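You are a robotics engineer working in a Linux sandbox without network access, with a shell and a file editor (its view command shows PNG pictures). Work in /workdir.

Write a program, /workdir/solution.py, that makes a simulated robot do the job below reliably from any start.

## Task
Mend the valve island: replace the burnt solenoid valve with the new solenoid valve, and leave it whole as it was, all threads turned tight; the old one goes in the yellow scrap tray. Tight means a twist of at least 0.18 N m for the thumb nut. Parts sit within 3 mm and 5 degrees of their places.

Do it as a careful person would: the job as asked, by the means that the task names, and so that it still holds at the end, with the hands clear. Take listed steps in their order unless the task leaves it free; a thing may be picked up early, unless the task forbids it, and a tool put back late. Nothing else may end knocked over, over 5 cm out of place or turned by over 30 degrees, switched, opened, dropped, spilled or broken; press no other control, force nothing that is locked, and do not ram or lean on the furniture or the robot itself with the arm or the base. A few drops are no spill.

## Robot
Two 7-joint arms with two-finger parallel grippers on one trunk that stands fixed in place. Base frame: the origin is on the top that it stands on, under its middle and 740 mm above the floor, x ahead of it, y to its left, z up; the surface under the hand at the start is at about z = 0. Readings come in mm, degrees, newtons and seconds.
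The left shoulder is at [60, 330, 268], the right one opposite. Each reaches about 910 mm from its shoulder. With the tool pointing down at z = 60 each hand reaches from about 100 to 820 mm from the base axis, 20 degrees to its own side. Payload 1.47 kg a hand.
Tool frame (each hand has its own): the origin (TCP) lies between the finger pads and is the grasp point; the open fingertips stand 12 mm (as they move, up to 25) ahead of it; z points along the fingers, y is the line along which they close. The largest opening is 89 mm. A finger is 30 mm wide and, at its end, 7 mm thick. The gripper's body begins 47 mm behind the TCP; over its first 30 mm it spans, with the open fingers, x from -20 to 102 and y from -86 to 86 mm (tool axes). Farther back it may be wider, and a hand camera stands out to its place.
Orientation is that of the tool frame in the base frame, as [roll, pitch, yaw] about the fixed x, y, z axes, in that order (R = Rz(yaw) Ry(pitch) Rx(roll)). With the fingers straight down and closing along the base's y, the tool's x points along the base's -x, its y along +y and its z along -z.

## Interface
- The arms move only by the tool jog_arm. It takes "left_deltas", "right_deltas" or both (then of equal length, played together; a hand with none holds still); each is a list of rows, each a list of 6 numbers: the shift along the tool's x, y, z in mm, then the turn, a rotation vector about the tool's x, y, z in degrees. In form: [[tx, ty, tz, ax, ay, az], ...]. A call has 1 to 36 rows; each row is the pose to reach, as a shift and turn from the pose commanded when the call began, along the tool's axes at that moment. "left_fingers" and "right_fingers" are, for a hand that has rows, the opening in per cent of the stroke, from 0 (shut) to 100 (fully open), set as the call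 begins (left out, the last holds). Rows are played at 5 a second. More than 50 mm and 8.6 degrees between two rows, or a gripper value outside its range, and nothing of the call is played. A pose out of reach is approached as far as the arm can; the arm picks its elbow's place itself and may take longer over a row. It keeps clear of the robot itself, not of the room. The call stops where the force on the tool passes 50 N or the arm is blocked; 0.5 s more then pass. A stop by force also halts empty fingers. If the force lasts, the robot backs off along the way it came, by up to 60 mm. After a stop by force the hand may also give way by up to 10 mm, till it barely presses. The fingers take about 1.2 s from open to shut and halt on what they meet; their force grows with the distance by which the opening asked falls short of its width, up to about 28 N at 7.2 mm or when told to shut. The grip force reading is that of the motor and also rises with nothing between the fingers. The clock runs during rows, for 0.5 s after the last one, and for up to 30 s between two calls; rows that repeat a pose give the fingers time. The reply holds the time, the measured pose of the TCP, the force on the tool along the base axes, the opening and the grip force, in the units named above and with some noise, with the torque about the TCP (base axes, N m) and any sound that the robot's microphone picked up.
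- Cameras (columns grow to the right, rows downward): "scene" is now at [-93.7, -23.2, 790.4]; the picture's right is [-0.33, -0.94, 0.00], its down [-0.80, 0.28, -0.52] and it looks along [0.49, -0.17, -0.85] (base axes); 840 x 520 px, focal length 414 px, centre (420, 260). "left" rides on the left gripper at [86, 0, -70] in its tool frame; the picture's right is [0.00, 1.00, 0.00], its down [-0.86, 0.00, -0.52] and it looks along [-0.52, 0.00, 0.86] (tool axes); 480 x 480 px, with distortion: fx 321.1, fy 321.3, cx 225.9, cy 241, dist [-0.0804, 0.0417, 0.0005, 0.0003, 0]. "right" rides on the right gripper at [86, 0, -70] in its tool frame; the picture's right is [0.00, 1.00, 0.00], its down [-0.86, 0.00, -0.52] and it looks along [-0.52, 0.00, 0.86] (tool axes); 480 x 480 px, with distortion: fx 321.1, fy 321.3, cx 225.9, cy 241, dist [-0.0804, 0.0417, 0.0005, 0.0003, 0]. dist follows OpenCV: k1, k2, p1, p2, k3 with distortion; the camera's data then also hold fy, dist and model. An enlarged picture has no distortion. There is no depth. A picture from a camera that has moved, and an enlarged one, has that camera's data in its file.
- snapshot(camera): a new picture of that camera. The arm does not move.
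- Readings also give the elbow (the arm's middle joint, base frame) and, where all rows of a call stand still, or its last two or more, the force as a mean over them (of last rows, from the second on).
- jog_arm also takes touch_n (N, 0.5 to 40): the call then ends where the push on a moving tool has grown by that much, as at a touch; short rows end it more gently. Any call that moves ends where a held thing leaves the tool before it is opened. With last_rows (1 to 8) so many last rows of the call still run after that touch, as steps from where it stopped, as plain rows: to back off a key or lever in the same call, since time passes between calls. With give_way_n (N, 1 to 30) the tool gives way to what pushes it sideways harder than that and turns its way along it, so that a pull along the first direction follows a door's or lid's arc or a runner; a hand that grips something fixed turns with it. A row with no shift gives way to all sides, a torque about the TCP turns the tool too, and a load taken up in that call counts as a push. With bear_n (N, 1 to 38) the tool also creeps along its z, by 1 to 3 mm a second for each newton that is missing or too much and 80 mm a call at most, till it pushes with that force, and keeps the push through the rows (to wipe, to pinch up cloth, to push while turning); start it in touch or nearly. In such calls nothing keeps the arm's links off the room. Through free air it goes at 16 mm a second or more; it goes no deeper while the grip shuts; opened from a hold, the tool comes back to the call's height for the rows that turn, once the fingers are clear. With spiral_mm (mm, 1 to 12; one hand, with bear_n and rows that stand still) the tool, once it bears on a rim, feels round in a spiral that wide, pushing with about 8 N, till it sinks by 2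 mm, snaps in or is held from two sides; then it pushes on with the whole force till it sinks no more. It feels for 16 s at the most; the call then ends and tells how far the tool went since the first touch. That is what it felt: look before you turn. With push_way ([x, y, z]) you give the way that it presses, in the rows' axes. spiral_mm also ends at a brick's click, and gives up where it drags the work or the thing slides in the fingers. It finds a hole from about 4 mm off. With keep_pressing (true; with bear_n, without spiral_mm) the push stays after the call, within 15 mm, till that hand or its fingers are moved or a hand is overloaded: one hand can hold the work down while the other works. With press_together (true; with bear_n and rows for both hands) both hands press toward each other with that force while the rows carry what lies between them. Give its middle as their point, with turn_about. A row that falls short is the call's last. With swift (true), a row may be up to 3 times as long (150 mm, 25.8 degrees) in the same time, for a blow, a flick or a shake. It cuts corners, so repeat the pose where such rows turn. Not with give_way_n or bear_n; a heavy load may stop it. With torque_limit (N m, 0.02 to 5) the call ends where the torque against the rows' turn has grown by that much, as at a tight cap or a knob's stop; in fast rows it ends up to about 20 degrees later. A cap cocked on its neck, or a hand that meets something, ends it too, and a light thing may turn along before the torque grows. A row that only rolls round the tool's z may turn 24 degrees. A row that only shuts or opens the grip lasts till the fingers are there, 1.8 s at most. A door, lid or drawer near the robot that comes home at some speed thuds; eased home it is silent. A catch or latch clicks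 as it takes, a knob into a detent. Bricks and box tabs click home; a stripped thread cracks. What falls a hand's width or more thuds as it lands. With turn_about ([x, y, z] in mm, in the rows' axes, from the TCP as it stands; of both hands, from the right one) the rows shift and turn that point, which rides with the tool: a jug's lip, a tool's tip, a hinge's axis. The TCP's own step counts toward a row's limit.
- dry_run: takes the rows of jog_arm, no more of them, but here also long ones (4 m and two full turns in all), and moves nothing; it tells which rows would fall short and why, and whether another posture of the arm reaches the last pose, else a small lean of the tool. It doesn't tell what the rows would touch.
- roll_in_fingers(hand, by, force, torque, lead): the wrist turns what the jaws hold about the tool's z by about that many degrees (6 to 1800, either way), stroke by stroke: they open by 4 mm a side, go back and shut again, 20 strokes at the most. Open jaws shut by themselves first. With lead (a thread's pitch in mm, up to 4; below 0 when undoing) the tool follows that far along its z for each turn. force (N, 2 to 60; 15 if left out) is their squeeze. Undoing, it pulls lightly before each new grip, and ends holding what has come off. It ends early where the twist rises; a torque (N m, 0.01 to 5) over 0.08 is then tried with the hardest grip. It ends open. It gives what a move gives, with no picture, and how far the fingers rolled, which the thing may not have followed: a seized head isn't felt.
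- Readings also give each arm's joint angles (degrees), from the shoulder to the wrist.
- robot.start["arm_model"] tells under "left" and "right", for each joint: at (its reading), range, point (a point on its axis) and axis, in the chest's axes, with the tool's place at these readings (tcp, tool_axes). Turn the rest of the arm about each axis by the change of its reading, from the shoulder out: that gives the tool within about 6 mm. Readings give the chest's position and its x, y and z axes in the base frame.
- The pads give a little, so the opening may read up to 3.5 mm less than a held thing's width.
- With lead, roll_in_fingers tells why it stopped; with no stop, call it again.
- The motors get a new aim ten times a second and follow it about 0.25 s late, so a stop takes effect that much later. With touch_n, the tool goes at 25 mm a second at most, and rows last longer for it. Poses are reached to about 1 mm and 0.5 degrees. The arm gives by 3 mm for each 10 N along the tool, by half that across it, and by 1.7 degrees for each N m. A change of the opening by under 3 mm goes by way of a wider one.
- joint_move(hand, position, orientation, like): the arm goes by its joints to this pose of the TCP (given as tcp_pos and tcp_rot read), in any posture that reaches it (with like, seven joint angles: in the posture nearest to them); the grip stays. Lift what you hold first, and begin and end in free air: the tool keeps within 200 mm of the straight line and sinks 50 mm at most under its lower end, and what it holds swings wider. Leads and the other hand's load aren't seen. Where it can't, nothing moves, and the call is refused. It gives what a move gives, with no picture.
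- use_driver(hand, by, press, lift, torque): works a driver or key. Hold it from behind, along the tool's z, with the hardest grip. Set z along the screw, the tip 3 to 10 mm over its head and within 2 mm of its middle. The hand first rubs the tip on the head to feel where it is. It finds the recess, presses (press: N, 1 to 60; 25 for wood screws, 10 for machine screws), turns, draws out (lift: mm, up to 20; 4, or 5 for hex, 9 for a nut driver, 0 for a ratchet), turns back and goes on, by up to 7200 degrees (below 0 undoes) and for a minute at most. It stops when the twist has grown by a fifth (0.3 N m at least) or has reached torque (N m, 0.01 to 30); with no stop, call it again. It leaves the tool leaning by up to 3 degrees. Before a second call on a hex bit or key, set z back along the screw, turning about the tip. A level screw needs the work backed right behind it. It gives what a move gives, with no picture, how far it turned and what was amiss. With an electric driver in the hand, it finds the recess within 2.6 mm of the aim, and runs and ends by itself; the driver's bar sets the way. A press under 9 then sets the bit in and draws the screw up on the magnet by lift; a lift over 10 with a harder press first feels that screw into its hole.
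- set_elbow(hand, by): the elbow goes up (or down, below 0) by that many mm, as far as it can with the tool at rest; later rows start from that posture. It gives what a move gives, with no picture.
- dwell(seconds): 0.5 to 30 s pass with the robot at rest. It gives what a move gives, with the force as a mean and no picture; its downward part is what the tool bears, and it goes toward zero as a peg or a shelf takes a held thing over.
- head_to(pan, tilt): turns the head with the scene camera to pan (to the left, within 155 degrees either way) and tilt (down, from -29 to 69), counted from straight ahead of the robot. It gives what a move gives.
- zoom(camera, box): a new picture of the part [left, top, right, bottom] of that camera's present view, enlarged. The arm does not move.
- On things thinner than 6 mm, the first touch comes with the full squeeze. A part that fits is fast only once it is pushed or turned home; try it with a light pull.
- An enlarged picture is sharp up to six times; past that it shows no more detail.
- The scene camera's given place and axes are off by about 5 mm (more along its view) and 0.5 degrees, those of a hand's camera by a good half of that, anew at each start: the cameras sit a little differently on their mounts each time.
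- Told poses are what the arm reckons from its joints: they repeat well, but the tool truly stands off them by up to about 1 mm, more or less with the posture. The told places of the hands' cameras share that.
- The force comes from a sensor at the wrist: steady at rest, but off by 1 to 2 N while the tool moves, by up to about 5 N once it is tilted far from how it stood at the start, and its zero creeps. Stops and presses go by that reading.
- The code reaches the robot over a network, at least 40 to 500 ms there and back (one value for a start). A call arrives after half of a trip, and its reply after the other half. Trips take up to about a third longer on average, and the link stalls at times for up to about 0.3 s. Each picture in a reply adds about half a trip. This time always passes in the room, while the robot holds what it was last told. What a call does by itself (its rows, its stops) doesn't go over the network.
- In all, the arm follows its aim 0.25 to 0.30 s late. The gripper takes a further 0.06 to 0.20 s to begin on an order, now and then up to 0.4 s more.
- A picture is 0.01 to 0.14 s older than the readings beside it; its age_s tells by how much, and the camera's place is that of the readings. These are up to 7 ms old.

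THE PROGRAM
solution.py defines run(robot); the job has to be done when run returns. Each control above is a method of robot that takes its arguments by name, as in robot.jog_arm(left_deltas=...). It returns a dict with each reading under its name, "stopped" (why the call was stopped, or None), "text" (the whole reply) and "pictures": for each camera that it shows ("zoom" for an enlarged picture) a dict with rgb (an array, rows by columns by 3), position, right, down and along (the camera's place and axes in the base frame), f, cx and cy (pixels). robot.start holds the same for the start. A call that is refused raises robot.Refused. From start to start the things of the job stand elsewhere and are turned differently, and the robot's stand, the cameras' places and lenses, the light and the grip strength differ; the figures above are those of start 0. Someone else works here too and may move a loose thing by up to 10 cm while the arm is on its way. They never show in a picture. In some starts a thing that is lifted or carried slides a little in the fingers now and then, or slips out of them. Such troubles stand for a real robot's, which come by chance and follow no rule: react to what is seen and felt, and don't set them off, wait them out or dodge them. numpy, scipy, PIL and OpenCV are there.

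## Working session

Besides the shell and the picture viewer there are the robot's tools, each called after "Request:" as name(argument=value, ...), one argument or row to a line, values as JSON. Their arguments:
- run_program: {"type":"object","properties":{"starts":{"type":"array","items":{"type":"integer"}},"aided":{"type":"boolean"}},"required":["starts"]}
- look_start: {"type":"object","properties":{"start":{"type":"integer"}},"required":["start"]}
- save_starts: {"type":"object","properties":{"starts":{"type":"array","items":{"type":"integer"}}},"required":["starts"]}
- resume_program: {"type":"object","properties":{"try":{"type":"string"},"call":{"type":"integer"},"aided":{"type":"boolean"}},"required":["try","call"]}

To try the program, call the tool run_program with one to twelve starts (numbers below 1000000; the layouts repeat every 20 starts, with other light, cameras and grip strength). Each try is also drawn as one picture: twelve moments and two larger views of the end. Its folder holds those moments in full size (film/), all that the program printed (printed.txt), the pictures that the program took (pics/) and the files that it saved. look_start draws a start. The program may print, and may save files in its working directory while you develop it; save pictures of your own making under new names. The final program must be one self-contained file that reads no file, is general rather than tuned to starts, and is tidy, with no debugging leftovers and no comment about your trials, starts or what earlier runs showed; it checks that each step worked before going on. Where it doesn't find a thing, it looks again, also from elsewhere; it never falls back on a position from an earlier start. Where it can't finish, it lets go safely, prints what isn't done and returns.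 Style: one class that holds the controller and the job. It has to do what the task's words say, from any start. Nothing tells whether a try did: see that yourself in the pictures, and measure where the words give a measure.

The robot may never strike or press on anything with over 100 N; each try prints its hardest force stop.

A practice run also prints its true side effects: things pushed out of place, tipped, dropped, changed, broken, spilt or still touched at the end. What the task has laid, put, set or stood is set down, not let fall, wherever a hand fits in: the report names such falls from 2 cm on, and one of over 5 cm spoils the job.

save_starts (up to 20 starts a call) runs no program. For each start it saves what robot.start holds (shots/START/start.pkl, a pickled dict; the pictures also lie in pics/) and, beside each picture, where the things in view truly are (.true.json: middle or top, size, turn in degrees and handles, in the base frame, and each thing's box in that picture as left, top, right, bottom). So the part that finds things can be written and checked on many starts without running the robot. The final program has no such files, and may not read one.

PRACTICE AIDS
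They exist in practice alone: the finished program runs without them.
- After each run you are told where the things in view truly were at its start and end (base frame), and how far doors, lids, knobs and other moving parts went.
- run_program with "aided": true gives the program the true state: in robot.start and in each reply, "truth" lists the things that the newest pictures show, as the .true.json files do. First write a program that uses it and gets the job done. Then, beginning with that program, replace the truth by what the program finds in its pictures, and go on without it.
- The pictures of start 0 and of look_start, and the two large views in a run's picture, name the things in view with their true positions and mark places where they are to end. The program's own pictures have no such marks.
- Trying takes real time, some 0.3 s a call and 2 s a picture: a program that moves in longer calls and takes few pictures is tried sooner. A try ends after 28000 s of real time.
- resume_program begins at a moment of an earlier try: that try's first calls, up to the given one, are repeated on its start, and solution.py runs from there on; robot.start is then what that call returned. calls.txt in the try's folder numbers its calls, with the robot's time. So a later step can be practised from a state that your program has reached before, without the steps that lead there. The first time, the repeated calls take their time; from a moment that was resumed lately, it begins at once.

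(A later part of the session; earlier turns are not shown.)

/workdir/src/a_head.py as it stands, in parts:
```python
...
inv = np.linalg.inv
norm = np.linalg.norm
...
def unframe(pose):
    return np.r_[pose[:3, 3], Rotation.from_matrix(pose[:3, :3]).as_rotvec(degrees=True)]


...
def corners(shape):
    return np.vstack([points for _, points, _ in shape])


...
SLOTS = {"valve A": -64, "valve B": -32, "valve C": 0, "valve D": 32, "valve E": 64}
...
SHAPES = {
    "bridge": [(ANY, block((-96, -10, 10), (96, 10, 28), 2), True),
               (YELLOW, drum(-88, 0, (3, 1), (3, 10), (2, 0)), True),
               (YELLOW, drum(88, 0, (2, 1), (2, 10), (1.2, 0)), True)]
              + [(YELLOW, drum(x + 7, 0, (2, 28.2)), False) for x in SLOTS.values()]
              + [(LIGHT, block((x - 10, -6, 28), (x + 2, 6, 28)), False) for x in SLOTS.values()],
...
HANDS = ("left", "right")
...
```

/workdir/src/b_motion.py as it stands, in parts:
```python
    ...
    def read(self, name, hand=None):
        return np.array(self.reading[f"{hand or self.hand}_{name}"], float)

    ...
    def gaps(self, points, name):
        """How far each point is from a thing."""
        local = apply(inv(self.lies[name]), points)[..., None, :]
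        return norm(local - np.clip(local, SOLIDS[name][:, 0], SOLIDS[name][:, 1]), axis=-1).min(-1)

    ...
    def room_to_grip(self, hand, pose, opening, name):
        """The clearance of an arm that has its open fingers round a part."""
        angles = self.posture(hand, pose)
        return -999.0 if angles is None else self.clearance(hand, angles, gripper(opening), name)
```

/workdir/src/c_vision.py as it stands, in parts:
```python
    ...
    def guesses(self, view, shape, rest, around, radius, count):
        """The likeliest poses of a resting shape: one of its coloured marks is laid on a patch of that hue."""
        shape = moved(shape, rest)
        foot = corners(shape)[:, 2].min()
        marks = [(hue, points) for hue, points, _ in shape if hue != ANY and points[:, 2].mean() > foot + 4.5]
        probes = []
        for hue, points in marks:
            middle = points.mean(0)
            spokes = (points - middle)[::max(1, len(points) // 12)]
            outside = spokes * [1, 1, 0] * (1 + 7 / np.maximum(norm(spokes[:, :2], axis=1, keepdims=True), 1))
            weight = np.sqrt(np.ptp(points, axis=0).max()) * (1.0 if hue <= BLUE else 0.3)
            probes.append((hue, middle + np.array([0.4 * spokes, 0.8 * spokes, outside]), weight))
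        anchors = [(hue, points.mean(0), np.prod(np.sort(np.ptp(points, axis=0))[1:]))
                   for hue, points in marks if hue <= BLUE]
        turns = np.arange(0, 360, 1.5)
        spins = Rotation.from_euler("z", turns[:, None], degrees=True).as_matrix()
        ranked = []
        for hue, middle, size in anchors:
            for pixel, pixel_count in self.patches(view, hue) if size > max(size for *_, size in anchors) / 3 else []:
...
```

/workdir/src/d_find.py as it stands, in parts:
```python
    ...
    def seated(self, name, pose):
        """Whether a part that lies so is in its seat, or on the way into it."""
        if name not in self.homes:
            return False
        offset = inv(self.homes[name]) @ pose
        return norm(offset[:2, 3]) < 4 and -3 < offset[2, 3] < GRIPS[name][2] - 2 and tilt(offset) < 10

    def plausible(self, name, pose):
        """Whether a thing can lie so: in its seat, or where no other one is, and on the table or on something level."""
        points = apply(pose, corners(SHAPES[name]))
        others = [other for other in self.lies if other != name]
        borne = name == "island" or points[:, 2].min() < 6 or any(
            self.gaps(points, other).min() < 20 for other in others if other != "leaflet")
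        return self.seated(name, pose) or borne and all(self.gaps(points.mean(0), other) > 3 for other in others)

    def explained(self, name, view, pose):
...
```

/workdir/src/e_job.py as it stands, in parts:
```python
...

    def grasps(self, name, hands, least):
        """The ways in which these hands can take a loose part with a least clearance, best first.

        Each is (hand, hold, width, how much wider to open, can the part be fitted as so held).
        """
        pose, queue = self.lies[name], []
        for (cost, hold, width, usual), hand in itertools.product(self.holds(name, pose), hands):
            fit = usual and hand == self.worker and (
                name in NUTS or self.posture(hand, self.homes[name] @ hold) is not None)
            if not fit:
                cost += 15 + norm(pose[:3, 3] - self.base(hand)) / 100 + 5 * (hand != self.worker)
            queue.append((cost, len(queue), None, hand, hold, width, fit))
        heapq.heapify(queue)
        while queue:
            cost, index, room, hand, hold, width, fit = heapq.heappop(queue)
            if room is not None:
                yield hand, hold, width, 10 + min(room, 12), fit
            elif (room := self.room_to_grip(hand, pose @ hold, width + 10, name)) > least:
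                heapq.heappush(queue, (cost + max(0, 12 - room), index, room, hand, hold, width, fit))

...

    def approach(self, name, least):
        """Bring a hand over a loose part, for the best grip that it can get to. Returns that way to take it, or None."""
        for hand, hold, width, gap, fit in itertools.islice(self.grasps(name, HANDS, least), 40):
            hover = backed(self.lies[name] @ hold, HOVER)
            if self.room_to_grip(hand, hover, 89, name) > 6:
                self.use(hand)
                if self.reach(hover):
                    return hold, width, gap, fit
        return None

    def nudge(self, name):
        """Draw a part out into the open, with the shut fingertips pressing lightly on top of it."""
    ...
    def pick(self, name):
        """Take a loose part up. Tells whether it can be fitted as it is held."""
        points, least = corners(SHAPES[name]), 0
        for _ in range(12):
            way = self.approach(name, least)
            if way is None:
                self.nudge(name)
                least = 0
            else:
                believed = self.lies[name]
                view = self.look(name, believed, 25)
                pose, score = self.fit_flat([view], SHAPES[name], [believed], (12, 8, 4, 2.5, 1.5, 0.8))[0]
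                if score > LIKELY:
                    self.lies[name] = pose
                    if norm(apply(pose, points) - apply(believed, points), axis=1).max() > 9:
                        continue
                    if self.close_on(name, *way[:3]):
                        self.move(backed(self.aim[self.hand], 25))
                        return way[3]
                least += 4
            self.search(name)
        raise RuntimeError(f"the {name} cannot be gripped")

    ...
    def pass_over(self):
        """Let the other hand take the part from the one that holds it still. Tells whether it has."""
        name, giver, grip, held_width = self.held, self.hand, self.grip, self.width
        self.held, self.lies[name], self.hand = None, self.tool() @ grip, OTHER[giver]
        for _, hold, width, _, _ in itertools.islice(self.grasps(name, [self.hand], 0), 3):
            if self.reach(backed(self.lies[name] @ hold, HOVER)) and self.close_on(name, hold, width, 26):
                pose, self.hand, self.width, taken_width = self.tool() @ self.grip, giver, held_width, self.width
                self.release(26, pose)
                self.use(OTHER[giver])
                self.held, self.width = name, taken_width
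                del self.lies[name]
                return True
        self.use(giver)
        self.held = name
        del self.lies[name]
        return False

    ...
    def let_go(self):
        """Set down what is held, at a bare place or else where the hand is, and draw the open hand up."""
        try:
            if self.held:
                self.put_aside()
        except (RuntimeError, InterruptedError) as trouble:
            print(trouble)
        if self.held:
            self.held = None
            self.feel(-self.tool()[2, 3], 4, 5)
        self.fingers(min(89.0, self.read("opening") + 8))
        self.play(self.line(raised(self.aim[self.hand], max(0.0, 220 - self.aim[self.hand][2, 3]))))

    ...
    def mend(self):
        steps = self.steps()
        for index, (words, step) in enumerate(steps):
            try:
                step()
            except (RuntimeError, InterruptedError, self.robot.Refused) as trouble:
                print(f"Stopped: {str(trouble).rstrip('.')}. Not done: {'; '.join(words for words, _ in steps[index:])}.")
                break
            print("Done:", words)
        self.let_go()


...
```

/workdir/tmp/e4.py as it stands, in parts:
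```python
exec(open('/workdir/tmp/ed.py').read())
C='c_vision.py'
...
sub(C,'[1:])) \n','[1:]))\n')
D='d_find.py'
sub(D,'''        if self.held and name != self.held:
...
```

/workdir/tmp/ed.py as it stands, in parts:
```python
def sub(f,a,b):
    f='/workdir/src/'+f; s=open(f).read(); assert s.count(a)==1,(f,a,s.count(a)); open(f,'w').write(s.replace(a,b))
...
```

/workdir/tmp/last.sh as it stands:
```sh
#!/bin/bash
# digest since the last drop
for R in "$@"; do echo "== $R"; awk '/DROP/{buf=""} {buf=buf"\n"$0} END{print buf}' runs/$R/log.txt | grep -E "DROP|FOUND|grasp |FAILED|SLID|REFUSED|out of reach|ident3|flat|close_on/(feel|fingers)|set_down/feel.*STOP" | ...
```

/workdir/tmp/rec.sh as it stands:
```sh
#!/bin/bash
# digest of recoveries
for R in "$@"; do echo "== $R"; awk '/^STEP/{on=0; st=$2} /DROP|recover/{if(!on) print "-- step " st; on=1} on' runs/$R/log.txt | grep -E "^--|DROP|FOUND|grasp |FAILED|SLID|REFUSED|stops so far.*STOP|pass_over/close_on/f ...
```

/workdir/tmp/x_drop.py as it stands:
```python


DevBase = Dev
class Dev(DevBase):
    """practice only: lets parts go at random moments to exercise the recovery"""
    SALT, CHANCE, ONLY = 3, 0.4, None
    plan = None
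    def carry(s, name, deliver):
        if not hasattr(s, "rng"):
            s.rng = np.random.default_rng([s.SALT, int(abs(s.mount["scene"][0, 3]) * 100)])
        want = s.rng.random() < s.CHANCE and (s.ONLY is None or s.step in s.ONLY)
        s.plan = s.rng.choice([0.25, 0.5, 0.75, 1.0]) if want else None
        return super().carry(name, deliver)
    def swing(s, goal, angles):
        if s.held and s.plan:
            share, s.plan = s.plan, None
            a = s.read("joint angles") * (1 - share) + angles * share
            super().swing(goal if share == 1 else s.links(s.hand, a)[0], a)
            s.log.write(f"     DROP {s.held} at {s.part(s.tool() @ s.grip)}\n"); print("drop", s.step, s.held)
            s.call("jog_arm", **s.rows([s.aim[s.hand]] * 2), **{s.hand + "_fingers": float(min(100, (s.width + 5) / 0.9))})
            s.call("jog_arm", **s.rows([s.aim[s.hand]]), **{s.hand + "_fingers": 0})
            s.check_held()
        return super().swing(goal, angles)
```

Request:
run_program(
  starts=[122,123,124,126,128,130,132,135],
  aided=true,
)

```text
start 122: the program ran to its end; ended at 975 s after 386 calls; force stops 0; side effects: none; picture: runs/033_start122/film.png
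truly, at the start (base frame, mm): clamp bar middle [274.0, -108.0, 69.0], turned -45.0 degrees; solenoid valve middle [238.0, -54.0, 50.0], turned -45.0 degrees; solenoid valve middle [260.0, -76.0, 50.0], turned -45.0 degrees; solenoid valve middle [283.0, -99.0, 50.0], turned -45.0 degrees; new solenoid valve middle [259.0, 80.0, 25.0], turned -108.0 degrees; solenoid valve middle [328.0, -144.0, 50.0], turned -45.0 degrees; thumb nut middle [195.0, -28.0, 72.0], turned -45.0 degrees; thumb nut middle [354.0, -187.0, 72.0], turned -45.0 degrees; contact bridge middle [295.0, -87.0, 78.0], turned -45.0 degrees; burnt solenoid valve middle [305.0, -122.0, 50.0], turned -45.0 degrees; yellow scrap tray top [502.0, -304.0, 4.0], turned -45.0 degrees; leaflet middle [490.0, 61.0, 133.0], turned -43.0 degrees; scrap tray middle [502.0, -304.0, 15.0], turned -45.0 degrees; valve holder middle [99.0, 99.0, 8.0], turned -45.0 degrees
truly, at the end (base frame, mm): clamp bar middle [274.0, -106.0, 69.0], turned -45.0 degrees; solenoid valve middle [238.0, -54.0, 50.0], turned -45.0 degrees; solenoid valve middle [260.0, -76.0, 50.0], turned -45.0 degrees; solenoid valve middle [283.0, -99.0, 50.0], turned -45.0 degrees; new solenoid valve middle [306.0, -122.0, 50.0], turned -45.0 degrees; solenoid valve middle [328.0, -144.0, 50.0], turned -45.0 degrees; thumb nut middle [195.0, -28.0, 72.0], turned -67.0 degrees; thumb nut middle [354.0, -187.0, 72.0], turned 42.0 degrees; contact bridge middle [295.0, -87.0, 79.0], turned -45.0 degrees; burnt solenoid valve middle [503.0, -304.0, 29.0], turned 135.0 degrees; yellow scrap tray top [502.0, -304.0, 4.0], turned -45.0 degrees; leaflet middle [490.0, 61.0, 133.0], turned -43.0 degrees; valve holder middle [99.0, 99.0, 8.0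], turned -45.0 degrees; scrap tray middle [502.0, -304.0, 15.0], turned -45.0 degrees
drop 1 bridge
The bridge slipped out of the fingers.
drop 10 nut at E
The nut at E slipped out of the fingers.

start 123: the program ran to its end; ended at 1557 s after 680 calls; force stops 0; side effects: none; picture: runs/033_start123/film.png
truly, at the start (base frame, mm): clamp bar middle [345.0, -107.0, 69.0], turned -45.0 degrees; solenoid valve middle [308.0, -54.0, 50.0], turned -45.0 degrees; solenoid valve middle [331.0, -76.0, 50.0], turned -45.0 degrees; solenoid valve middle [354.0, -99.0, 50.0], turned -45.0 degrees; new solenoid valve middle [266.0, -138.0, 25.0], turned -43.0 degrees; solenoid valve middle [399.0, -144.0, 50.0], turned -45.0 degrees; thumb nut middle [266.0, -28.0, 72.0], turned -45.0 degrees; thumb nut middle [424.0, -187.0, 72.0], turned -45.0 degrees; contact bridge middle [366.0, -87.0, 78.0], turned -45.0 degrees; burnt solenoid valve middle [376.0, -122.0, 50.0], turned -45.0 degrees; yellow scrap tray top [573.0, -304.0, 4.0], turned -45.0 degrees; leaflet middle [593.0, 10.0, 133.0], turned -43.0 degrees; scrap tray middle [573.0, -304.0, 15.0], turned -45.0 degrees
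truly, at the end (base frame, mm): clamp bar middle [346.0, -108.0, 69.0], turned -45.0 degrees; solenoid valve middle [308.0, -54.0, 50.0], turned -45.0 degrees; solenoid valve middle [331.0, -76.0, 50.0], turned -45.0 degrees; solenoid valve middle [354.0, -99.0, 50.0], turned -45.0 degrees; new solenoid valve middle [376.0, -121.0, 50.0], turned -45.0 degrees; solenoid valve middle [399.0, -144.0, 50.0], turned -45.0 degrees; thumb nut middle [266.0, -28.0, 72.0], turned 138.0 degrees; thumb nut middle [424.0, -187.0, 72.0], turned 24.0 degrees; contact bridge middle [366.0, -87.0, 79.0], turned -45.0 degrees; burnt solenoid valve middle [581.0, -312.0, 29.0], turned -40.0 degrees; yellow scrap tray top [581.0, -312.0, 4.0], turned -40.0 degrees; leaflet middle [593.0, 10.0, 133.0], turned -43.0 degrees; valve holder middle [170.0, 99.0, 8.0], turned -45.0 degrees; scrap tray middle [581.0, -312.0, 15.0], turned -40.0 degrees
drop 1 bridge
The bridge slipped out of the fingers.
drop 2 nut at A
The nut at A slipped out of the fingers.
drop 3 nut at E
The nut at E slipped out of the fingers.
drop 8 bar
The bar slipped out of the fingers.
drop 11 bridge
The bridge slipped out of the fingers.

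start 124: the program ran to its end; ended at 1391 s after 628 calls; force stops 0; side effects: none; picture: runs/033_start124/film.png
truly, at the start (base frame, mm): clamp bar middle [345.0, -178.0, 69.0], turned -45.0 degrees; solenoid valve middle [308.0, -125.0, 50.0], turned -45.0 degrees; solenoid valve middle [331.0, -147.0, 50.0], turned -45.0 degrees; solenoid valve middle [354.0, -170.0, 50.0], turned -45.0 degrees; new solenoid valve middle [221.0, 115.0, 25.0], turned -151.0 degrees; solenoid valve middle [399.0, -215.0, 50.0], turned -45.0 degrees; thumb nut middle [266.0, -99.0, 72.0], turned -45.0 degrees; thumb nut middle [424.0, -257.0, 72.0], turned -45.0 degrees; contact bridge middle [366.0, -158.0, 78.0], turned -45.0 degrees; burnt solenoid valve middle [376.0, -192.0, 50.0], turned -45.0 degrees; yellow scrap tray top [573.0, -375.0, 4.0], turned -45.0 degrees; leaflet middle [498.0, 44.0, 133.0], turned -46.0 degrees; valve holder middle [170.0, 28.0, 8.0], turned -45.0 degrees; scrap tray middle [573.0, -375.0, 15.0], turned -45.0 degrees
truly, at the end (base frame, mm): clamp bar middle [345.0, -178.0, 69.0], turned -45.0 degrees; solenoid valve middle [308.0, -125.0, 50.0], turned -45.0 degrees; solenoid valve middle [331.0, -147.0, 50.0], turned -45.0 degrees; solenoid valve middle [354.0, -170.0, 50.0], turned -45.0 degrees; new solenoid valve middle [376.0, -192.0, 50.0], turned -45.0 degrees; solenoid valve middle [399.0, -215.0, 50.0], turned -45.0 degrees; thumb nut middle [266.0, -99.0, 72.0], turned -16.0 degrees; thumb nut middle [424.0, -257.0, 72.0], turned 75.0 degrees; contact bridge middle [366.0, -158.0, 78.0], turned -45.0 degrees; burnt solenoid valve middle [573.0, -376.0, 29.0], turned 135.0 degrees; yellow scrap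 tray top [573.0, -375.0, 4.0], turned -45.0 degrees; leaflet middle [500.0, 47.0, 133.0], turned -46.0 degrees; valve holder middle [170.0, 28.0, 8.0], turned -45.0 degrees; scrap tray middle [573.0, -375.0, 15.0], turned -45.0 degrees
drop 1 bridge
The bridge slipped out of the fingers.
drop 3 nut at E
The nut at E slipped out of the fingers.
drop 6 burnt valve
The burnt valve slipped out of the fingers.
drop 9 nut at A
The nut at A slipped out of the fingers.
drop 10 nut at E
The nut at E slipped out of the fingers.
drop 11 bridge
The bridge slipped out of the fingers.

start 126: the program ran to its end; ended at 1196 s after 574 calls; force stops 0; side effects: none; picture: runs/033_start126/film.png
truly, at the start (base frame, mm): clamp bar middle [345.0, -107.0, 69.0], turned -45.0 degrees; solenoid valve middle [308.0, -54.0, 50.0], turned -45.0 degrees; solenoid valve middle [331.0, -76.0, 50.0], turned -45.0 degrees; solenoid valve middle [354.0, -99.0, 50.0], turned -45.0 degrees; new solenoid valve middle [267.0, -149.0, 25.0], turned 14.0 degrees; solenoid valve middle [399.0, -144.0, 50.0], turned -45.0 degrees; thumb nut middle [266.0, -28.0, 72.0], turned -45.0 degrees; thumb nut middle [424.0, -187.0, 72.0], turned -45.0 degrees; contact bridge middle [366.0, -87.0, 78.0], turned -45.0 degrees; burnt solenoid valve middle [376.0, -122.0, 50.0], turned -45.0 degrees; yellow scrap tray top [573.0, -304.0, 4.0], turned -45.0 degrees; leaflet middle [533.0, 40.0, 133.0], turned -46.0 degrees; scrap tray middle [573.0, -304.0, 15.0], turned -45.0 degrees; valve holder middle [170.0, 99.0, 8.0], turned -45.0 degrees
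truly, at the end (base frame, mm): clamp bar middle [345.0, -107.0, 69.0], turned -45.0 degrees; solenoid valve middle [308.0, -54.0, 50.0], turned -45.0 degrees; solenoid valve middle [331.0, -76.0, 50.0], turned -45.0 degrees; solenoid valve middle [354.0, -99.0, 50.0], turned -45.0 degrees; new solenoid valve middle [376.0, -121.0, 50.0], turned -45.0 degrees; solenoid valve middle [399.0, -144.0, 50.0], turned -45.0 degrees; thumb nut middle [266.0, -28.0, 72.0], turned -73.0 degrees; thumb nut middle [424.0, -187.0, 72.0], turned -59.0 degrees; contact bridge middle [366.0, -87.0, 78.0], turned -45.0 degrees; burnt solenoid valve middle [573.0, -304.0, 29.0], turned 135.0 degrees; yellow scrap tray top [573.0, -304.0, 4.0], turned -45.0 degrees; leaflet middle [533.0, 40.0, 133.0], turned -46.0 degrees; valve holder middle [170.0, 99.0, 8.0], turned -45.0 degrees; scrap tray middle [573.0, -304.0, 15.0], turned -45.0 degrees
drop 2 nut at A
The nut at A slipped out of the fingers.
drop 8 bar
The bar slipped out of the fingers.

start 128: the program ran to its end; ended at 749 s after 329 calls; force stops 0; side effects: none; picture: runs/033_start128/film.png
truly, at the start (base frame, mm): clamp bar middle [274.0, -108.0, 69.0], turned -45.0 degrees; solenoid valve middle [238.0, -54.0, 50.0], turned -45.0 degrees; solenoid valve middle [260.0, -76.0, 50.0], turned -45.0 degrees; solenoid valve middle [283.0, -99.0, 50.0], turned -45.0 degrees; new solenoid valve middle [222.0, 107.0, 25.0], turned 153.0 degrees; solenoid valve middle [328.0, -144.0, 50.0], turned -45.0 degrees; thumb nut middle [195.0, -28.0, 72.0], turned -45.0 degrees; thumb nut middle [354.0, -187.0, 72.0], turned -45.0 degrees; contact bridge middle [295.0, -87.0, 78.0], turned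 -45.0 degrees; burnt solenoid valve middle [305.0, -122.0, 50.0], turned -45.0 degrees; yellow scrap tray top [502.0, -304.0, 4.0], turned -45.0 degrees; leaflet middle [523.0, 9.0, 133.0], turned -49.0 degrees; scrap tray middle [502.0, -304.0, 15.0], turned -45.0 degrees
truly, at the end (base frame, mm): clamp bar middle [296.0, -298.0, 11.0], turned -45.0 degrees; solenoid valve middle [238.0, -54.0, 50.0], turned -45.0 degrees; solenoid valve middle [260.0, -76.0, 50.0], turned -45.0 degrees; solenoid valve middle [283.0, -99.0, 50.0], turned -45.0 degrees; new solenoid valve middle [328.0, 15.0, 22.0], turned -46.0 degrees; solenoid valve middle [328.0, -144.0, 50.0], turned -45.0 degrees; thumb nut middle [146.0, 34.0, 8.0], turned -110.0 degrees; thumb nut middle [416.0, -234.0, 8.0], turned 115.0 degrees; contact bridge middle [183.0, -129.0, 14.0], turned -45.0 degrees; burnt solenoid valve middle [502.0, -304.0, 29.0], turned 135.0 degrees; yellow scrap tray top [502.0, -304.0, 4.0], turned -45.0 degrees; leaflet middle [523.0, 9.0, 133.0], turned -49.0 degrees; valve holder middle [99.0, 99.0, 8.0], turned -45.0 degrees; scrap tray middle [502.0, -304.0, 15.0], turned -45.0 degrees
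The bridge has slid far in the fingers.
drop 6 burnt valve
The burnt valve slipped out of the fingers.
drop 7 new valve
The new valve slipped out of the fingers.
Stopped: the new valve is nowhere to be seen. Not done: plug the new valve in; lay the clamp bar on; tighten the nut at A; tighten the nut at E; plug the contact bridge on.

start 130: the program ran to its end; ended at 710 s after 388 calls; force stops 0; side effects: none; picture: runs/033_start130/film.png
truly, at the start (base frame, mm): clamp bar middle [274.0, -108.0, 69.0], turned -45.0 degrees; solenoid valve middle [238.0, -54.0, 50.0], turned -45.0 degrees; solenoid valve middle [260.0, -76.0, 50.0], turned -45.0 degrees; solenoid valve middle [283.0, -99.0, 50.0], turned -45.0 degrees; new solenoid valve middle [143.0, -84.0, 25.0], turned -6.0 degrees; solenoid valve middle [328.0, -144.0, 50.0], turned -45.0 degrees; thumb nut middle [195.0, -28.0, 72.0], turned -45.0 degrees; thumb nut middle [354.0, -187.0, 72.0], turned -45.0 degrees; contact bridge middle [295.0, -87.0, 78.0], turned -45.0 degrees; burnt solenoid valve middle [305.0, -122.0, 50.0], turned -45.0 degrees; yellow scrap tray top [502.0, -304.0, 4.0], turned -45.0 degrees; leaflet middle [469.0, 59.0, 133.0], turned -39.0 degrees; scrap tray middle [502.0, -304.0, 15.0], turned -45.0 degrees; valve holder middle [99.0, 99.0, 8.0], turned -45.0 degrees
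truly, at the end (base frame, mm): clamp bar middle [336.0, -342.0, 11.0], turned -45.0 degrees; solenoid valve middle [238.0, -54.0, 50.0], turned -45.0 degrees; solenoid valve middle [260.0, -76.0, 50.0], turned -45.0 degrees; solenoid valve middle [283.0, -99.0, 50.0], turned -45.0 degrees; new solenoid valve middle [-30.0, -258.0, 28.0], turned -97.0 degrees; solenoid valve middle [328.0, -144.0, 50.0], turned -45.0 degrees; thumb nut middle [148.0, 35.0, 8.0], turned -112.0 degrees; thumb nut middle [422.0, -229.0, 8.0], turned 114.0 degrees; contact bridge middle [274.0, -221.0, 14.0], turned -45.0 degrees; burnt solenoid valve middle [502.0, -304.0, 29.0], turned 135.0 degrees; yellow scrap tray top [502.0, -304.0, 4.0], turned -45.0 degrees; valve holder middle [99.0, 99.0, 8.0], turned -45.0 degrees
drop 7 new valve
The new valve slipped out of the fingers.
Stopped: there is no room for the new valve. Not done: plug the new valve in; lay the clamp bar on; tighten the nut at A; tighten the nut at E; plug the contact bridge on.
there is no room for the new valve

start 132: the program ran to its end; ended at 783 s after 386 calls; force stops 0; side effects: none; picture: runs/033_start132/film.png
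truly, at the start (base frame, mm): clamp bar middle [317.0, 150.0, 69.0], turned -135.0 degrees; solenoid valve middle [371.0, 187.0, 50.0], turned -135.0 degrees; solenoid valve middle [348.0, 164.0, 50.0], turned -135.0 degrees; solenoid valve middle [325.0, 141.0, 50.0], turned -135.0 degrees; new solenoid valve middle [421.0, 329.0, 25.0], turned -49.0 degrees; solenoid valve middle [280.0, 96.0, 50.0], turned -135.0 degrees; thumb nut middle [396.0, 229.0, 72.0], turned -135.0 degrees; thumb nut middle [238.0, 71.0, 72.0], turned -135.0 degrees; contact bridge middle [337.0, 129.0, 78.0], turned -135.0 degrees; burnt solenoid valve middle [303.0, 119.0, 50.0], turned -135.0 degrees; yellow scrap tray top [120.0, -78.0, 4.0], turned -135.0 degrees; valve holder middle [523.0, 325.0, 8.0], turned -135.0 degrees; leaflet middle [564.0, 69.0, 133.0], turned -123.0 degrees
truly, at the end (base frame, mm): clamp bar middle [295.0, 327.0, 11.0], turned -135.0 degrees; solenoid valve middle [371.0, 187.0, 50.0], turned -135.0 degrees; solenoid valve middle [348.0, 164.0, 50.0], turned -135.0 degrees; solenoid valve middle [325.0, 141.0, 50.0], turned -135.0 degrees; new solenoid valve middle [489.0, 408.0, 10.0], turned -127.0 degrees; solenoid valve middle [280.0, 96.0, 50.0], turned -135.0 degrees; thumb nut middle [473.0, 263.0, 8.0], turned -161.0 degrees; thumb nut middle [176.0, 23.0, 8.0], turned 25.0 degrees; contact bridge middle [260.0, 207.0, 14.0], turned -135.0 degrees; burnt solenoid valve middle [120.0, -78.0, 29.0], turned 45.0 degrees; yellow scrap tray top [120.0, -78.0, 4.0], turned -135.0 degrees; valve holder middle [523.0, 326.0, 8.0], turned -135.0 degrees; leaflet middle [564.0, 69.0, 133.0], turned -123.0 degrees
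drop 7 new valve
The new valve slipped out of the fingers.
Stopped: the new valve cannot be gripped. Not done: plug the new valve in; lay the clamp bar on; tighten the nut at A; tighten the nut at E; plug the contact bridge on.

start 135: the program ran to its end; ended at 940 s after 410 calls; force stops 0; side effects: none; picture: runs/033_start135/film.png
truly, at the start (base frame, mm): clamp bar middle [345.0, -178.0, 69.0], turned -45.0 degrees; solenoid valve middle [308.0, -125.0, 50.0], turned -45.0 degrees; solenoid valve middle [331.0, -147.0, 50.0], turned -45.0 degrees; solenoid valve middle [354.0, -170.0, 50.0], turned -45.0 degrees; new solenoid valve middle [284.0, 122.0, 25.0], turned 29.0 degrees; solenoid valve middle [399.0, -215.0, 50.0], turned -45.0 degrees; thumb nut middle [266.0, -99.0, 72.0], turned -45.0 degrees; thumb nut middle [424.0, -257.0, 72.0], turned -45.0 degrees; contact bridge middle [366.0, -158.0, 78.0], turned -45.0 degrees; burnt solenoid valve middle [376.0, -192.0, 50.0], turned -45.0 degrees; yellow scrap tray top [573.0, -375.0, 4.0], turned -45.0 degrees; leaflet middle [589.0, -59.0, 133.0], turned -38.0 degrees; scrap tray middle [573.0, -375.0, 15.0], turned -45.0 degrees; valve holder middle [170.0, 28.0, 8.0], turned -45.0 degrees
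truly, at the end (base frame, mm): clamp bar middle [346.0, -178.0, 69.0], turned -45.0 degrees; solenoid valve middle [308.0, -125.0, 50.0], turned -45.0 degrees; solenoid valve middle [331.0, -147.0, 50.0], turned -45.0 degrees; solenoid valve middle [354.0, -170.0, 50.0], turned -45.0 degrees; new solenoid valve middle [376.0, -192.0, 50.0], turned -45.0 degrees; solenoid valve middle [399.0, -215.0, 50.0], turned -45.0 degrees; thumb nut middle [266.0, -99.0, 72.0], turned -26.0 degrees; thumb nut middle [424.0, -257.0, 72.0], turned 23.0 degrees; contact bridge middle [366.0, -158.0, 79.0], turned -45.0 degrees; burnt solenoid valve middle [572.0, -374.0, 29.0], turned 135.0 degrees; yellow scrap tray top [573.0, -375.0, 4.0], turned -45.0 degrees; leaflet middle [589.0, -59.0, 133.0], turned -38.0 degrees; valve holder middle [170.0, 28.0, 8.0], turned -45.0 degrees; scrap tray middle [573.0, -375.0, 15.0], turned -45.0 degrees
drop 1 bridge
The bridge slipped out of the fingers.
drop 2 nut at A
The nut at A slipped out of the fingers.
drop 10 nut at E
The nut at E slipped out of the fingers.
```

```bash
cd /workdir; N=12 tmp/last.sh 033_start128; N=30 tmp/last.sh 033_start130; N=45 W=140 tmp/last.sh 033_start132
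```

```text
== 033_start128
 DROP new valve at [-61.7 80. 86.8] z[-0.01 0.01 1. ]
 ident3 new valve 0.22
FAILED RuntimeError('the new valve is nowhere to be seen') go:1526 <lambda>:1409 carry:1565 carry:1232 recover:1220 search:1516 search:803
== 033_start130
 DROP new valve at [-82.3 -49.3 82.7] z[0. -0. 1.]
 ident3 new valve 0.50 err[76.1 367.1 22.2] truetilt90
 FOUND new valve [-31.9 47.9 25.6] z[0.01 -0.04 1. ]
 grasp new valve right hold[-0. -13.9 38.4] z[-0. 0.26 -0.97] y[-1. 0. 0.] w20 gap10 fit False
 flat new valve 0.56 err[75.7 367.2 22.2] truetilt90
#173 close_on/feel r {'touch_n': 6} [-31.6 60.6 64.1] h89.7 t12.8 op30.0 
#174 close_on/fingers r {'fingers': 0} [-31.6 60.6 64.2] h89.7 t12.8 op0.0 
#175 close_on/fingers r {'fingers': 34.1} [-31.6 60.6 64.2] h89.7 t12.8 op30.0 
 ident3 new valve 0.22 err[123.4 367.1 66.8] truetilt90
 ident3 new valve 0.73 err[0.5 0.3 0. ] truetilt90
 FOUND new valve [-126.8 -334.8 28. ] z[0.79 0.61 0. ]
#215 pick/reach/swing joint_move REFUSED it found no way there; nothing moved
#216 pick/reach/swing joint_move REFUSED it found no way there; nothing moved
#217 pick/reach/swing joint_move REFUSED it found no way there; nothing moved
#219 pick/reach/move r [-113.4 -325.1 105.6] h127.4 t30.0 op30.0 right hand out of reach, approached as far as the arm can: row 1 (row 1: the arm woul
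#220 pick/reach/swing joint_move REFUSED it found no way there; nothing moved
#221 pick/reach/swing joint_move REFUSED it found no way there; nothing moved
#222 pick/reach/swing joint_move REFUSED it found no way there; nothing moved
#225 pick/reach/move r [-109.7 -317. 110. ] h127.5 t30.0 op30.0 right hand out of reach, approached as far as the arm can: row 1 (row 1: the arm would
#226 pick/reach/swing joint_move REFUSED it found no way there; nothing moved
#227 pick/reach/swing joint_move REFUSED it found no way there; nothing moved
#228 pick/reach/swing joint_move REFUSED it found no way there; nothing moved
#231 pick/reach/move r [-111. -315.6 108.4] h127.4 t30.0 op30.0 right hand out of reach, approached as far as the arm can: row 1 (row 1: the arm would
#232 pick/reach/swing joint_move REFUSED it found no way there; nothing moved
#233 pick/reach/swing joint_move REFUSED it found no way there; nothing moved
#234 pick/reach/swing joint_move REFUSED it found no way there; nothing moved
#237 pick/reach/move r [-112.7 -313.4 107.9] h127.4 t30.0 op30.0 right hand out of reach, approached as far as the arm can: row 1 (row 1: the arm woul
#238 pick/reach/swing joint_move REFUSED it found no way there; nothing moved
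#239 pick/reach/swing joint_move REFUSED it found no way there; nothing moved
 grasp new valve right hold[-11.5 -7.8 24.5] z[0.5 0.87 0. ] y[0. -0. 1.] w49 gap22 fit False
== 033_start132
 DROP new valve at [-144.2 -20.5 95.7] z[0. -0. 1.]
 ident3 new valve 0.51 err[0.4 -0.6 -0.3] truetilt101
 FOUND new valve [-242.9 -21. 18.2] z[0.98 0.12 -0.18]
 ident3 nut at A 0.95 err[0. -0.2 -0.5] truetilt0
 FOUND nut at A [-190.5 29.9 0. ] z[0. 0. 1.]
 grasp new valve left hold[-13.1 0. 12.3] z[1. 0. -0.] y[-0. 1. 0.] w56 gap22 fit False
 flat new valve 0.60 err[0.5 0. -0.3] truetilt101
#188 close_on/feel l {'touch_n': 6} [-228.2 -20.1 28.6] h-172.3 t12.1 op77.1 
#189 close_on/fingers l {'fingers': 0} [-228.6 -17.1 33.1] h-172.3 t12.8 op57.0 
#199 rearrange/set_down/feel l {'touch_n': 3} [-278.7 -60.3 38.9] h-90.2 t0.1 op56.3 held[-0. 0. -1.] tilt82 STOP4 force 
 regard new valve SLID [4.89 0. -0.79 -0. -7.53 0. ]
#205 rearrange/set_down/feel l {'touch_n': 3} [-314.1 -61.5 28.5] h-179.9 t7.8 op56.3 held[-3. 0. 2.] tilt89 STOP7 force 
 ident3 new valve 0.66 err[0.7 0.2 0. ] truetilt90
 FOUND new valve [-327.3 -61.4 10. ] z[1. -0.02 0. ]
 grasp new valve left hold[-18.8 0. 25.2] z[0.87 -0. -0.5 ] y[-0. -1. 0.] w56 gap22 fit False
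 flat new valve 0.72 err[0.4 -0. 0. ] truetilt90
#220 close_on/feel l {'touch_n': 6} [-302. -62.2 37.4] h-1.3 t30.1 op77.4 STOP13 force 
 ident3 new valve 0.63 err[0.7 0.3 0. ] truetilt90
 FOUND new valve [-327.3 -61.4 10. ] z[1. -0.02 0. ]
 grasp new valve left hold[-18.8 0. 25.2] z[0.87 -0. -0.5 ] y[-0. -1. 0.] w56 gap22 fit False
 flat new valve 0.72 err[0.4 0. 0. ] truetilt90
#234 close_on/feel l {'touch_n': 6} [-302.4 -61.3 37.2] h-1.2 t30.2 op77.4 STOP13 force 
 ident3 new valve 0.66 err[0.8 0.2 0. ] truetilt90
 FOUND new valve [-327.2 -61.5 10. ] z[1. -0.02 0. ]
 grasp new valve left hold[-18.8 0. 25.2] z[0.87 -0. -0.5 ] y[-0. -1. 0.] w56 gap22 fit False
 flat new valve 0.69 err[0.2 0.1 0. ] truetilt90
#248 close_on/feel l {'touch_n': 6} [-302.7 -61.4 37.3] h-0.9 t29.9 op77.4 STOP13 force 
 ident3 new valve 0.65 err[0.7 0.1 0. ] truetilt90
 FOUND new valve [-327.3 -61.5 10. ] z[1. -0.02 0. ]
 grasp new valve left hold[-18.8 0. 25.2] z[0.87 -0. -0.5 ] y[-0. -1. 0.] w56 gap22 fit False
 flat new valve 0.76 err[0.5 -0.3 0. ] truetilt90
#262 close_on/feel l {'touch_n': 6} [-301.9 -61.6 36.9] h-1.0 t30.1 op77.4 STOP12 force 
 ident3 new valve 0.60 err[0.9 0.1 0. ] truetilt90
 FOUND new valve [-327.1 -61.5 10. ] z[1. -0.02 0. ]
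 grasp new valve left hold[-18.8 0. 25.2] z[0.87 -0. -0.5 ] y[-0. -1. 0.] w56 gap22 fit False
 flat new valve 0.76 err[0.5 0.2 0. ] truetilt90
#276 close_on/feel l {'touch_n': 6} [-303.2 -61.3 37. ] h-1.4 t30.2 op77.4 STOP12 force 
 ident3 new valve 0.66 err[0.8 0.2 0. ] truetilt90
 FOUND new valve [-327.2 -61.5 10. ] z[1. -0.02 0. ]
 grasp new valve left hold[-18.8 0. 25.2] z[0.87 -0. -0.5 ] y[-0. -1. 0.] w56 gap22 fit False
 flat new valve 0.68 err[0.5 -0.1 0. ] truetilt90
#290 close_on/feel l {'touch_n': 6} [-302.5 -61.9 37. ] h-1.4 t30.2 op77.4 STOP13 force 
 ident3 new valve 0.65 err[0.4 0. 0. ] truetilt90
 FOUND new valve [-327.6 -61.6 10. ] z[1. -0.02 0. ]
 grasp new valve left hold[-18.8 0. 25.2] z[0.87 -0. -0.5 ] y[-0. -1. 0.] w56 gap22 fit False
```

```bash
cd /workdir && awk '/DROP new/{on=1} on' runs/033_start128/log.txt | grep -E "ident|look" | sed -E 's/\[ +/[/g; s/  +/ /g; s/ d\[[^]]*\]//; s/ x\[[^]]*\]//' | cut -c1-110 | head -34; awk '/grasp new valve right hold\[-11.5/{on=1} on' runs/033_start130/log.txt | sed -E 's/\[ +/[/g; s/  +/ /g; s/ F\[[^]]*\] Tz[^ ]*//' | cut -c1-170 | head -22
```

```text
#232 recover/search/recognise/look right [0, 0, 480, 480]
#233 recover/search/recognise/look right [174, 33, 343, 202]
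 ident1 new valve 0.38 at [-32. 111.1 66.2] z[-1. 0.01 0.08] err[-7.7 -13.1 46.2] truetilt45
#234 recover/search/recognise/look right [166, 34, 344, 212]
 ident1 new valve 0.39 at [-31.9 107.4 71.8] z[-0.99 0.11 0.05] err[-7.5 -14.3 51.1] truetilt45
#235 recover/search/recognise/look right [150, 23, 339, 212]
 ident1 new valve 0.36 at [-32.2 111.2 67.7] z[-1. 0.01 0.08] err[-7.9 -13. 47.6] truetilt45
#236 recover/search/recognise/look right [153, 10, 349, 207]
 ident1 new valve 0.39 at [-32.2 111.5 66.8] z[-1. 0. 0.08] err[-7.9 -12.9 46.7] truetilt45
#237 recover/search/recognise/look right [97, 162, 304, 369]
 ident1 new valve 0.33 at [-14.1 10.4 97.4] z[-0.02 1. 0.07] err[34.4 -89.5 77. ] truetilt45
#238 recover/search/recognise/look right [193, 55, 403, 266]
 ident1 new valve 0.36 at [-32.4 111.4 66.2] z[-1. 0. 0.07] err[-8.1 -13. 46. ] truetilt45
#240 recover/search/recognise/look right [0, 0, 480, 480]
#241 recover/search/recognise/look right [159, 113, 310, 264]
 ident1 new valve 0.26 at [-75.4 96.8 47.9] z[0.99 0.13 -0.08] err[-2.2 -24.4 24. ] truetilt45
#242 recover/search/recognise/look right [151, 104, 334, 287]
 ident1 new valve 0.27 at [-74.3 114.1 49.5] z[0.99 -0.16 0.03] err[-1.2 -14.4 28.4] truetilt45
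#243 recover/search/recognise/look right [124, 72, 344, 292]
 ident1 new valve 0.34 at [-36.3 96.5 63. ] z[-0.99 0.13 0.02] err[-11.9 -24.7 41.4] truetilt45
#244 recover/search/recognise/look right [168, 114, 322, 267]
 ident1 new valve 0.25 at [-75.7 96.8 50.8] z[0.99 0.1 -0.07] err[-2.5 -25.1 27.1] truetilt45
#245 recover/search/recognise/look right [84, 113, 280, 309]
 ident1 new valve 0.28 at [-35. 106.3 57.4] z[-0.99 0.14 0.02] err[-10.5 -14.7 36. ] truetilt45
#246 recover/search/recognise/look right [81, 103, 295, 317]
 ident1 new valve 0.30 at [-20. 30.6 93.7] z[0. -1. 0.05] err[28.9 -118.5 72.9] truetilt45
#248 recover/search/recognise/look right [0, 0, 480, 480]
#249 recover/search/recognise/look right [93, 46, 279, 232]
 ident1 new valve 0.28 at [-62.4 104.2 28. ] z[1. 0.02 0. ] err[11. -19.9 6. ] truetilt45
#250 recover/search/recognise/look right [104, 71, 270, 237]
 ident1 new valve 0.27 at [-59. 104.3 60.5] z[0.98 -0.04 0.21] err[13.8 -21.2 43.8] truetilt45
#251 recover/search/recognise/look right [31, 0, 289, 257]
 ident1 new valve 0.30 at [70.2 83.3 49.2] z[-0. -0. -1.] err[119. -41.2 2.6] truetilt45
#252 recover/search/recognise/look right [93, 53, 277, 238]
 grasp new valve right hold[-11.5 -7.8 24.5] z[0.5 0.87 0. ] y[0. -0. 1.] w49 gap22 fit False
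#242 pick/look right [107, 98, 340, 331]
 flat new valve 0.62 d[-0.2 0. -0.7 0. -0.2 0. ] at [-127.4 -335. 28. ] x[0.61 -0.79 0. ] z[0.79 0.61 0. ] err[-0.2 0.1 0. ] truetilt90
#243 t538 pick/close_on/move r {'fingers': 79.56} [-116.3 -310.6 91. ] h127.5 t29.8 op71.3 
#244 t541 pick/close_on/feel r {'touch_n': 6} [-115.5 -310.8 35.8] h127.4 t30.0 op71.3 
#245 t543 pick/close_on/fingers r {'fingers': 0} [-115.3 -310.9 35.8] h127.4 t30.0 op48.9 
#246 pick/close_on/note_held/look right [103, 217, 348, 463]
 pose new valve 0.56 d[0.8 0.1 -0.5 -0. 0. -0.6] at [-127.5 -335.9 27.9] x[0.61 -0.79 0.01] z[0.79 0.61 0. ] err[1.2 -0.9 -0.1] truetilt90
#247 t545 pick/move r [-115.4 -310.7 37.6] h127.4 t30.0 op48.9 held[-1. -1. 0.] tilt90 right hand out of reach, approached as far as the arm can: row 1 (row 1: the arm wo
#248 t546 rearrange/put_aside/set_down/reach/move r [-115.4 -310.7 37.7] h127.4 t30.0 op48.9 held[-1. -1. 0.] tilt90 right hand out of reach, approached as far as the arm
#249 t547 rearrange/put_aside/set_down/reach/move r [-115.4 -310.7 37.7] h127.4 t30.0 op48.9 held[-1. -1. 0.] tilt90 right hand out of reach, approached as far as the arm
#250 t548 rearrange/put_aside/set_down/reach/move r [-115.4 -310.7 37.7] h127.4 t30.0 op48.9 held[-1. -1. 0.] tilt90 right hand out of reach, approached as far as the arm
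#251 t549 rearrange/put_aside/set_down/reach/move r [-115.4 -310.7 37.7] h127.4 t30.0 op48.9 held[-1. -1. 0.] tilt90 right hand out of reach, approached as far as the arm
#252 t550 rearrange/put_aside/set_down/reach/move r [-115.4 -310.7 37.7] h127.4 t30.0 op48.9 held[-1. -1. 0.] tilt90 right hand out of reach, approached as far as the arm
#253 t552 rearrange/put_aside/set_down/reach/move r [-115.4 -310.7 37.7] h127.4 t30.0 op48.9 held[-1. -1. 0.] tilt90 right hand out of reach, approached as far as the arm
#254 t553 rearrange/put_aside/set_down/reach/move r [-115.4 -310.7 37.7] h127.4 t30.0 op48.9 held[-1. -1. 0.] tilt90 right hand out of reach, approached as far as the arm
#255 t554 rearrange/put_aside/set_down/reach/move r [-115.4 -310.7 37.7] h127.4 t30.0 op48.9 held[-1. -1. 0.] tilt90 right hand out of reach, approached as far as the arm
#256 t555 rearrange/put_aside/set_down/reach/move r [-115.4 -310.7 37.7] h127.4 t30.0 op48.9 held[-1. -1. 0.] tilt90 right hand out of reach, approached as far as the arm
#257 t556 rearrange/put_aside/set_down/reach/move r [-115.4 -310.7 37.7] h127.4 t30.0 op48.9 held[-1. -1. 0.] tilt90 right hand out of reach, approached as far as the arm
#258 t557 rearrange/put_aside/set_down/reach/move r [-115.4 -310.7 37.7] h127.4 t30.0 op48.9 held[-1. -1. 0.] tilt90 right hand out of reach, approached as far as the arm
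#259 t558 rearrange/put_aside/set_down/reach/move r [-115.4 -310.7 37.7] h127.4 t30.0 op48.9 held[-1. -1. 0.] tilt90 right hand out of reach, approached as far as the arm
#260 t560 rearrange/put_aside/set_down/reach/move r [-115.4 -310.7 37.7] h127.4 t30.0 op48.9 held[-1. -1. 0.] tilt90 right hand out of reach, approached as far as the arm
```

```bash
cd /workdir && cat > tmp/e1.py <<'EOF'
exec(open('/workdir/tmp/ed.py').read())
sub('e_job.py','''    def grasps(self, name, hands, least):
        """The ways in which these hands can take a loose part with a least clearance, best first.
''','''    def grasps(self, name, hands, failed=()):
        """The ways in which these hands can take a loose part, best first, but none near a pose that has failed.
''')
sub('e_job.py','''            elif (room := self.room_to_grip(hand, pose @ hold, width + 10, name)) > least:
''','''            elif (all(norm(unframe(inv(tool) @ pose @ hold)) > 20 for tool in failed)
                  and (room := self.room_to_grip(hand, pose @ hold, width + 10, name)) > 0):
''')
sub('e_job.py','def approach(self, name, least):','def approach(self, name, failed):')
sub('e_job.py','self.grasps(name, HANDS, least), 40','self.grasps(name, HANDS, failed), 40')
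sub('e_job.py','self.grasps(name, [self.hand], 0), 3','self.grasps(name, [self.hand]), 3')
sub('e_job.py','''        points, least = corners(SHAPES[name]), 0
''','''        points, failed = corners(SHAPES[name]), []
''')
sub('e_job.py','''            way = self.approach(name, least)
            if way is None:
                self.nudge(name)
                least = 0
''','''            way = self.approach(name, failed)
            if way is None:
                self.nudge(name)
                failed.clear()
''')
sub('e_job.py','''                least += 4
''','''                failed.append(self.lies[name] @ way[0])
''')
sub('d_find.py','''        return self.seated(name, pose) or borne and all(self.gaps(points.mean(0), other) > 3 for other in others)
''','''        middle = points.mean(0)
        free = all(self.gaps((points + middle) / 2 if other in SLOTS else middle, other).min() > 2 for other in others)
        return self.seated(name, pose) or borne and free
''')
sub('e_job.py','''        except (RuntimeError, InterruptedError) as trouble:
            print(trouble)
''','''        except Exception as trouble:
            print(trouble)
''')
sub('e_job.py','except (RuntimeError, InterruptedError, self.robot.Refused) as trouble:','except Exception as trouble:')
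EOF
python3 tmp/e1.py; ./build.sh dev tmp/x_drop.py; tmp/rec.sh 033_start128 | head -12; grep -n -B6 -A3 -m1 "SLID" runs/033_start128/log.txt | cut -c1-200; tmp/sum.sh runs/033_start12[346] | grep -c thud
```

```text
1578 solution.py
== 033_start128
-- step 1
 ident3 bridge 0.96 err[0.2 0.2 0.1] truetilt0
 FOUND bridge [-49.2 -79.7 -0. ] z[0. 0. 1.]
-- step 6
 DROP burnt valve at [298.3 23.1 104.1] z[-0. 0. 1.]
 ident3 burnt valve 0.72 err[-0.1 -0.2 0. ] truetilt90
 FOUND burnt valve [391.3 -164.5 10. ] z[0.77 -0.64 0. ]
 grasp burnt valve right hold[-18.8 0. 25.2] z[0.87 -0. -0.5 ] w56 gap22 fit False
#180 rearrange/put_aside/set_down/reach/swing joint_move REFUSED it found no way there; nothing moved
#182 rearrange/put_aside/set_down/reach/swing joint_move REFUSED it found no way there; nothing moved
 ident3 burnt valve 0.92 err[-0.4 -0.3 -0.4] truetilt0
2
```

```bash
cd /workdir && awk '/^STEP 1/{on=1} /^STEP 2/{on=0} on' runs/033_start128/log.txt | sed -E 's/\[ +/[/g; s/  +/ /g' | cut -c1-200 | head -24
```

```text
STEP 1 after call 25
#26 t31 pull_out/grip_seated/travel/reach/swing r [-0.6 28.8 157.4] h-180.0 t0.1 F[0.1 -0.2 0.2] Tz0.02 op88.8 
#27 t33 pull_out/grip_seated/close_on/move r {'fingers': 30.67} [-0.5 28.7 157.4] h179.9 t0.1 F[0.1 -0.1 0.3] Tz0.01 op26.8 
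#28 t36 pull_out/grip_seated/close_on/feel r {'touch_n': 6} [0.2 28.9 101.9] h179.9 t0.1 F[0.1 -0.2 0.2] Tz0.01 op26.8 
#29 t37 pull_out/grip_seated/close_on/fingers r {'fingers': 0} [0.2 29. 103. ] h179.9 t0.1 F[-0.4 0.6 0. ] Tz-0.09 op20.0 
#30 pull_out/grip_seated/close_on/note_held/look right [0, 0, 480, 480]
 pose bridge 0.93 d[-0.1 -0.1 -0.2 0. 0.2 -0. ] at [-0.1 28.9 63.8] x[1. -0. -0.] z[0. 0. 1.] err[-0.1 -0.1 -0.1] truetilt0
#31 t39 pull_out/feel r {'touch_n': 35} [0.3 28.5 124.1] h179.9 t0.1 F[0.1 0. -0.6] Tz0.01 op20.0 held[0. 1. 10.] tilt1 heard: pop
#32 t40 pull_out/move r [0. 29.2 134.4] h179.9 t0.1 F[0.1 -0.1 -0.5] Tz0.0 op20.0 held[1. 1. 10.] tilt1 
#33 pull_out/regard/look right [0, 0, 480, 480]
 pose bridge 0.27 d[-0.7 0.5 -1.3 -0. -0.6 -0. ] at [-0.9 29.6 93.9] x[1. -0. 0.01] z[-0.01 0. 1. ] err[-0.3 -0.1 9. ] truetilt1
 pose bridge 0.93 d[-0.1 -0. -10.6 0. 0.1 -0. ] at [-0.3 29. 84.6] x[1. -0. -0.] z[0. 0. 1.] err[0.4 -0.7 -0.3] truetilt1
#34 t43 recover/feel r {'touch_n': 15} [-0.5 28.9 164.5] h179.9 t0.1 F[0.1 -0.2 -0.5] Tz0.0 op20.0 held[-1. 0. -0.] tilt1 
#35 t45 recover/put_aside/set_down/reach/swing r [-49.9 -80.4 115.1] h179.9 t0.1 F[0.3 -0.1 -0.4] Tz0.02 op20.0 held[0. -0. -0.] tilt1 
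#36 t46 recover/put_aside/set_down/reach/move r [-49.1 -80.2 89.4] h179.9 t0.1 F[0.2 -0.1 -0.5] Tz0.01 op20.0 held[0. 0. -0.] tilt1 
#37 recover/put_aside/set_down/regard/look right [0, 0, 480, 480]
 pose bridge 0.92 d[0.2 -0. -0.1 0. -0.2 -0. ] at [-49.3 -80.3 39.5] x[1. -0. -0.] z[0. 0. 1.] err[0.1 -0.4 -0.4] truetilt1
 pose bridge 0.92 d[0.2 -0. -0.1 -0. -0.2 -0. ] at [-49.3 -80.3 39.5] x[1. -0. -0.] z[0. 0. 1.] err[0.1 -0.4 -0.4] truetilt1
 regard bridge still
#38 t47 recover/put_aside/set_down/move r [-49.1 -80.1 89.6] h179.9 t0.1 F[0.1 -0.1 -0.4] Tz0.01 op20.0 held[0. 0. 0.] tilt1 
#39 t49 recover/put_aside/set_down/feel r {'touch_n': 5} [-49. -80.6 63.7] h179.9 t0.1 F[0.2 -0.2 -0.6] Tz0.0 op20.0 held[-0. 0. 0.] tilt1 
#40 t52 recover/put_aside/set_down/feel r {'touch_n': 3} [-49. -80. 49.6] h179.9 t0.1 F[-0.4 -0.6 1.3] Tz0.03 op20.0 held[0. 0. 0.] tilt1 STOP10 force 
#41 t53 recover/put_aside/set_down/release/fingers r {'fingers': 36.22} [-49. -80. 49.5] h179.9 t0.1 F[0. 0. 0.2] Tz0.01 op32.0 
#42 t54 recover/put_aside/set_down/release/move r [-49. -80.8 104.7] h179.9 t0.1 F[-0.1 -0. 0. ] Tz0.0 op32.0 
```

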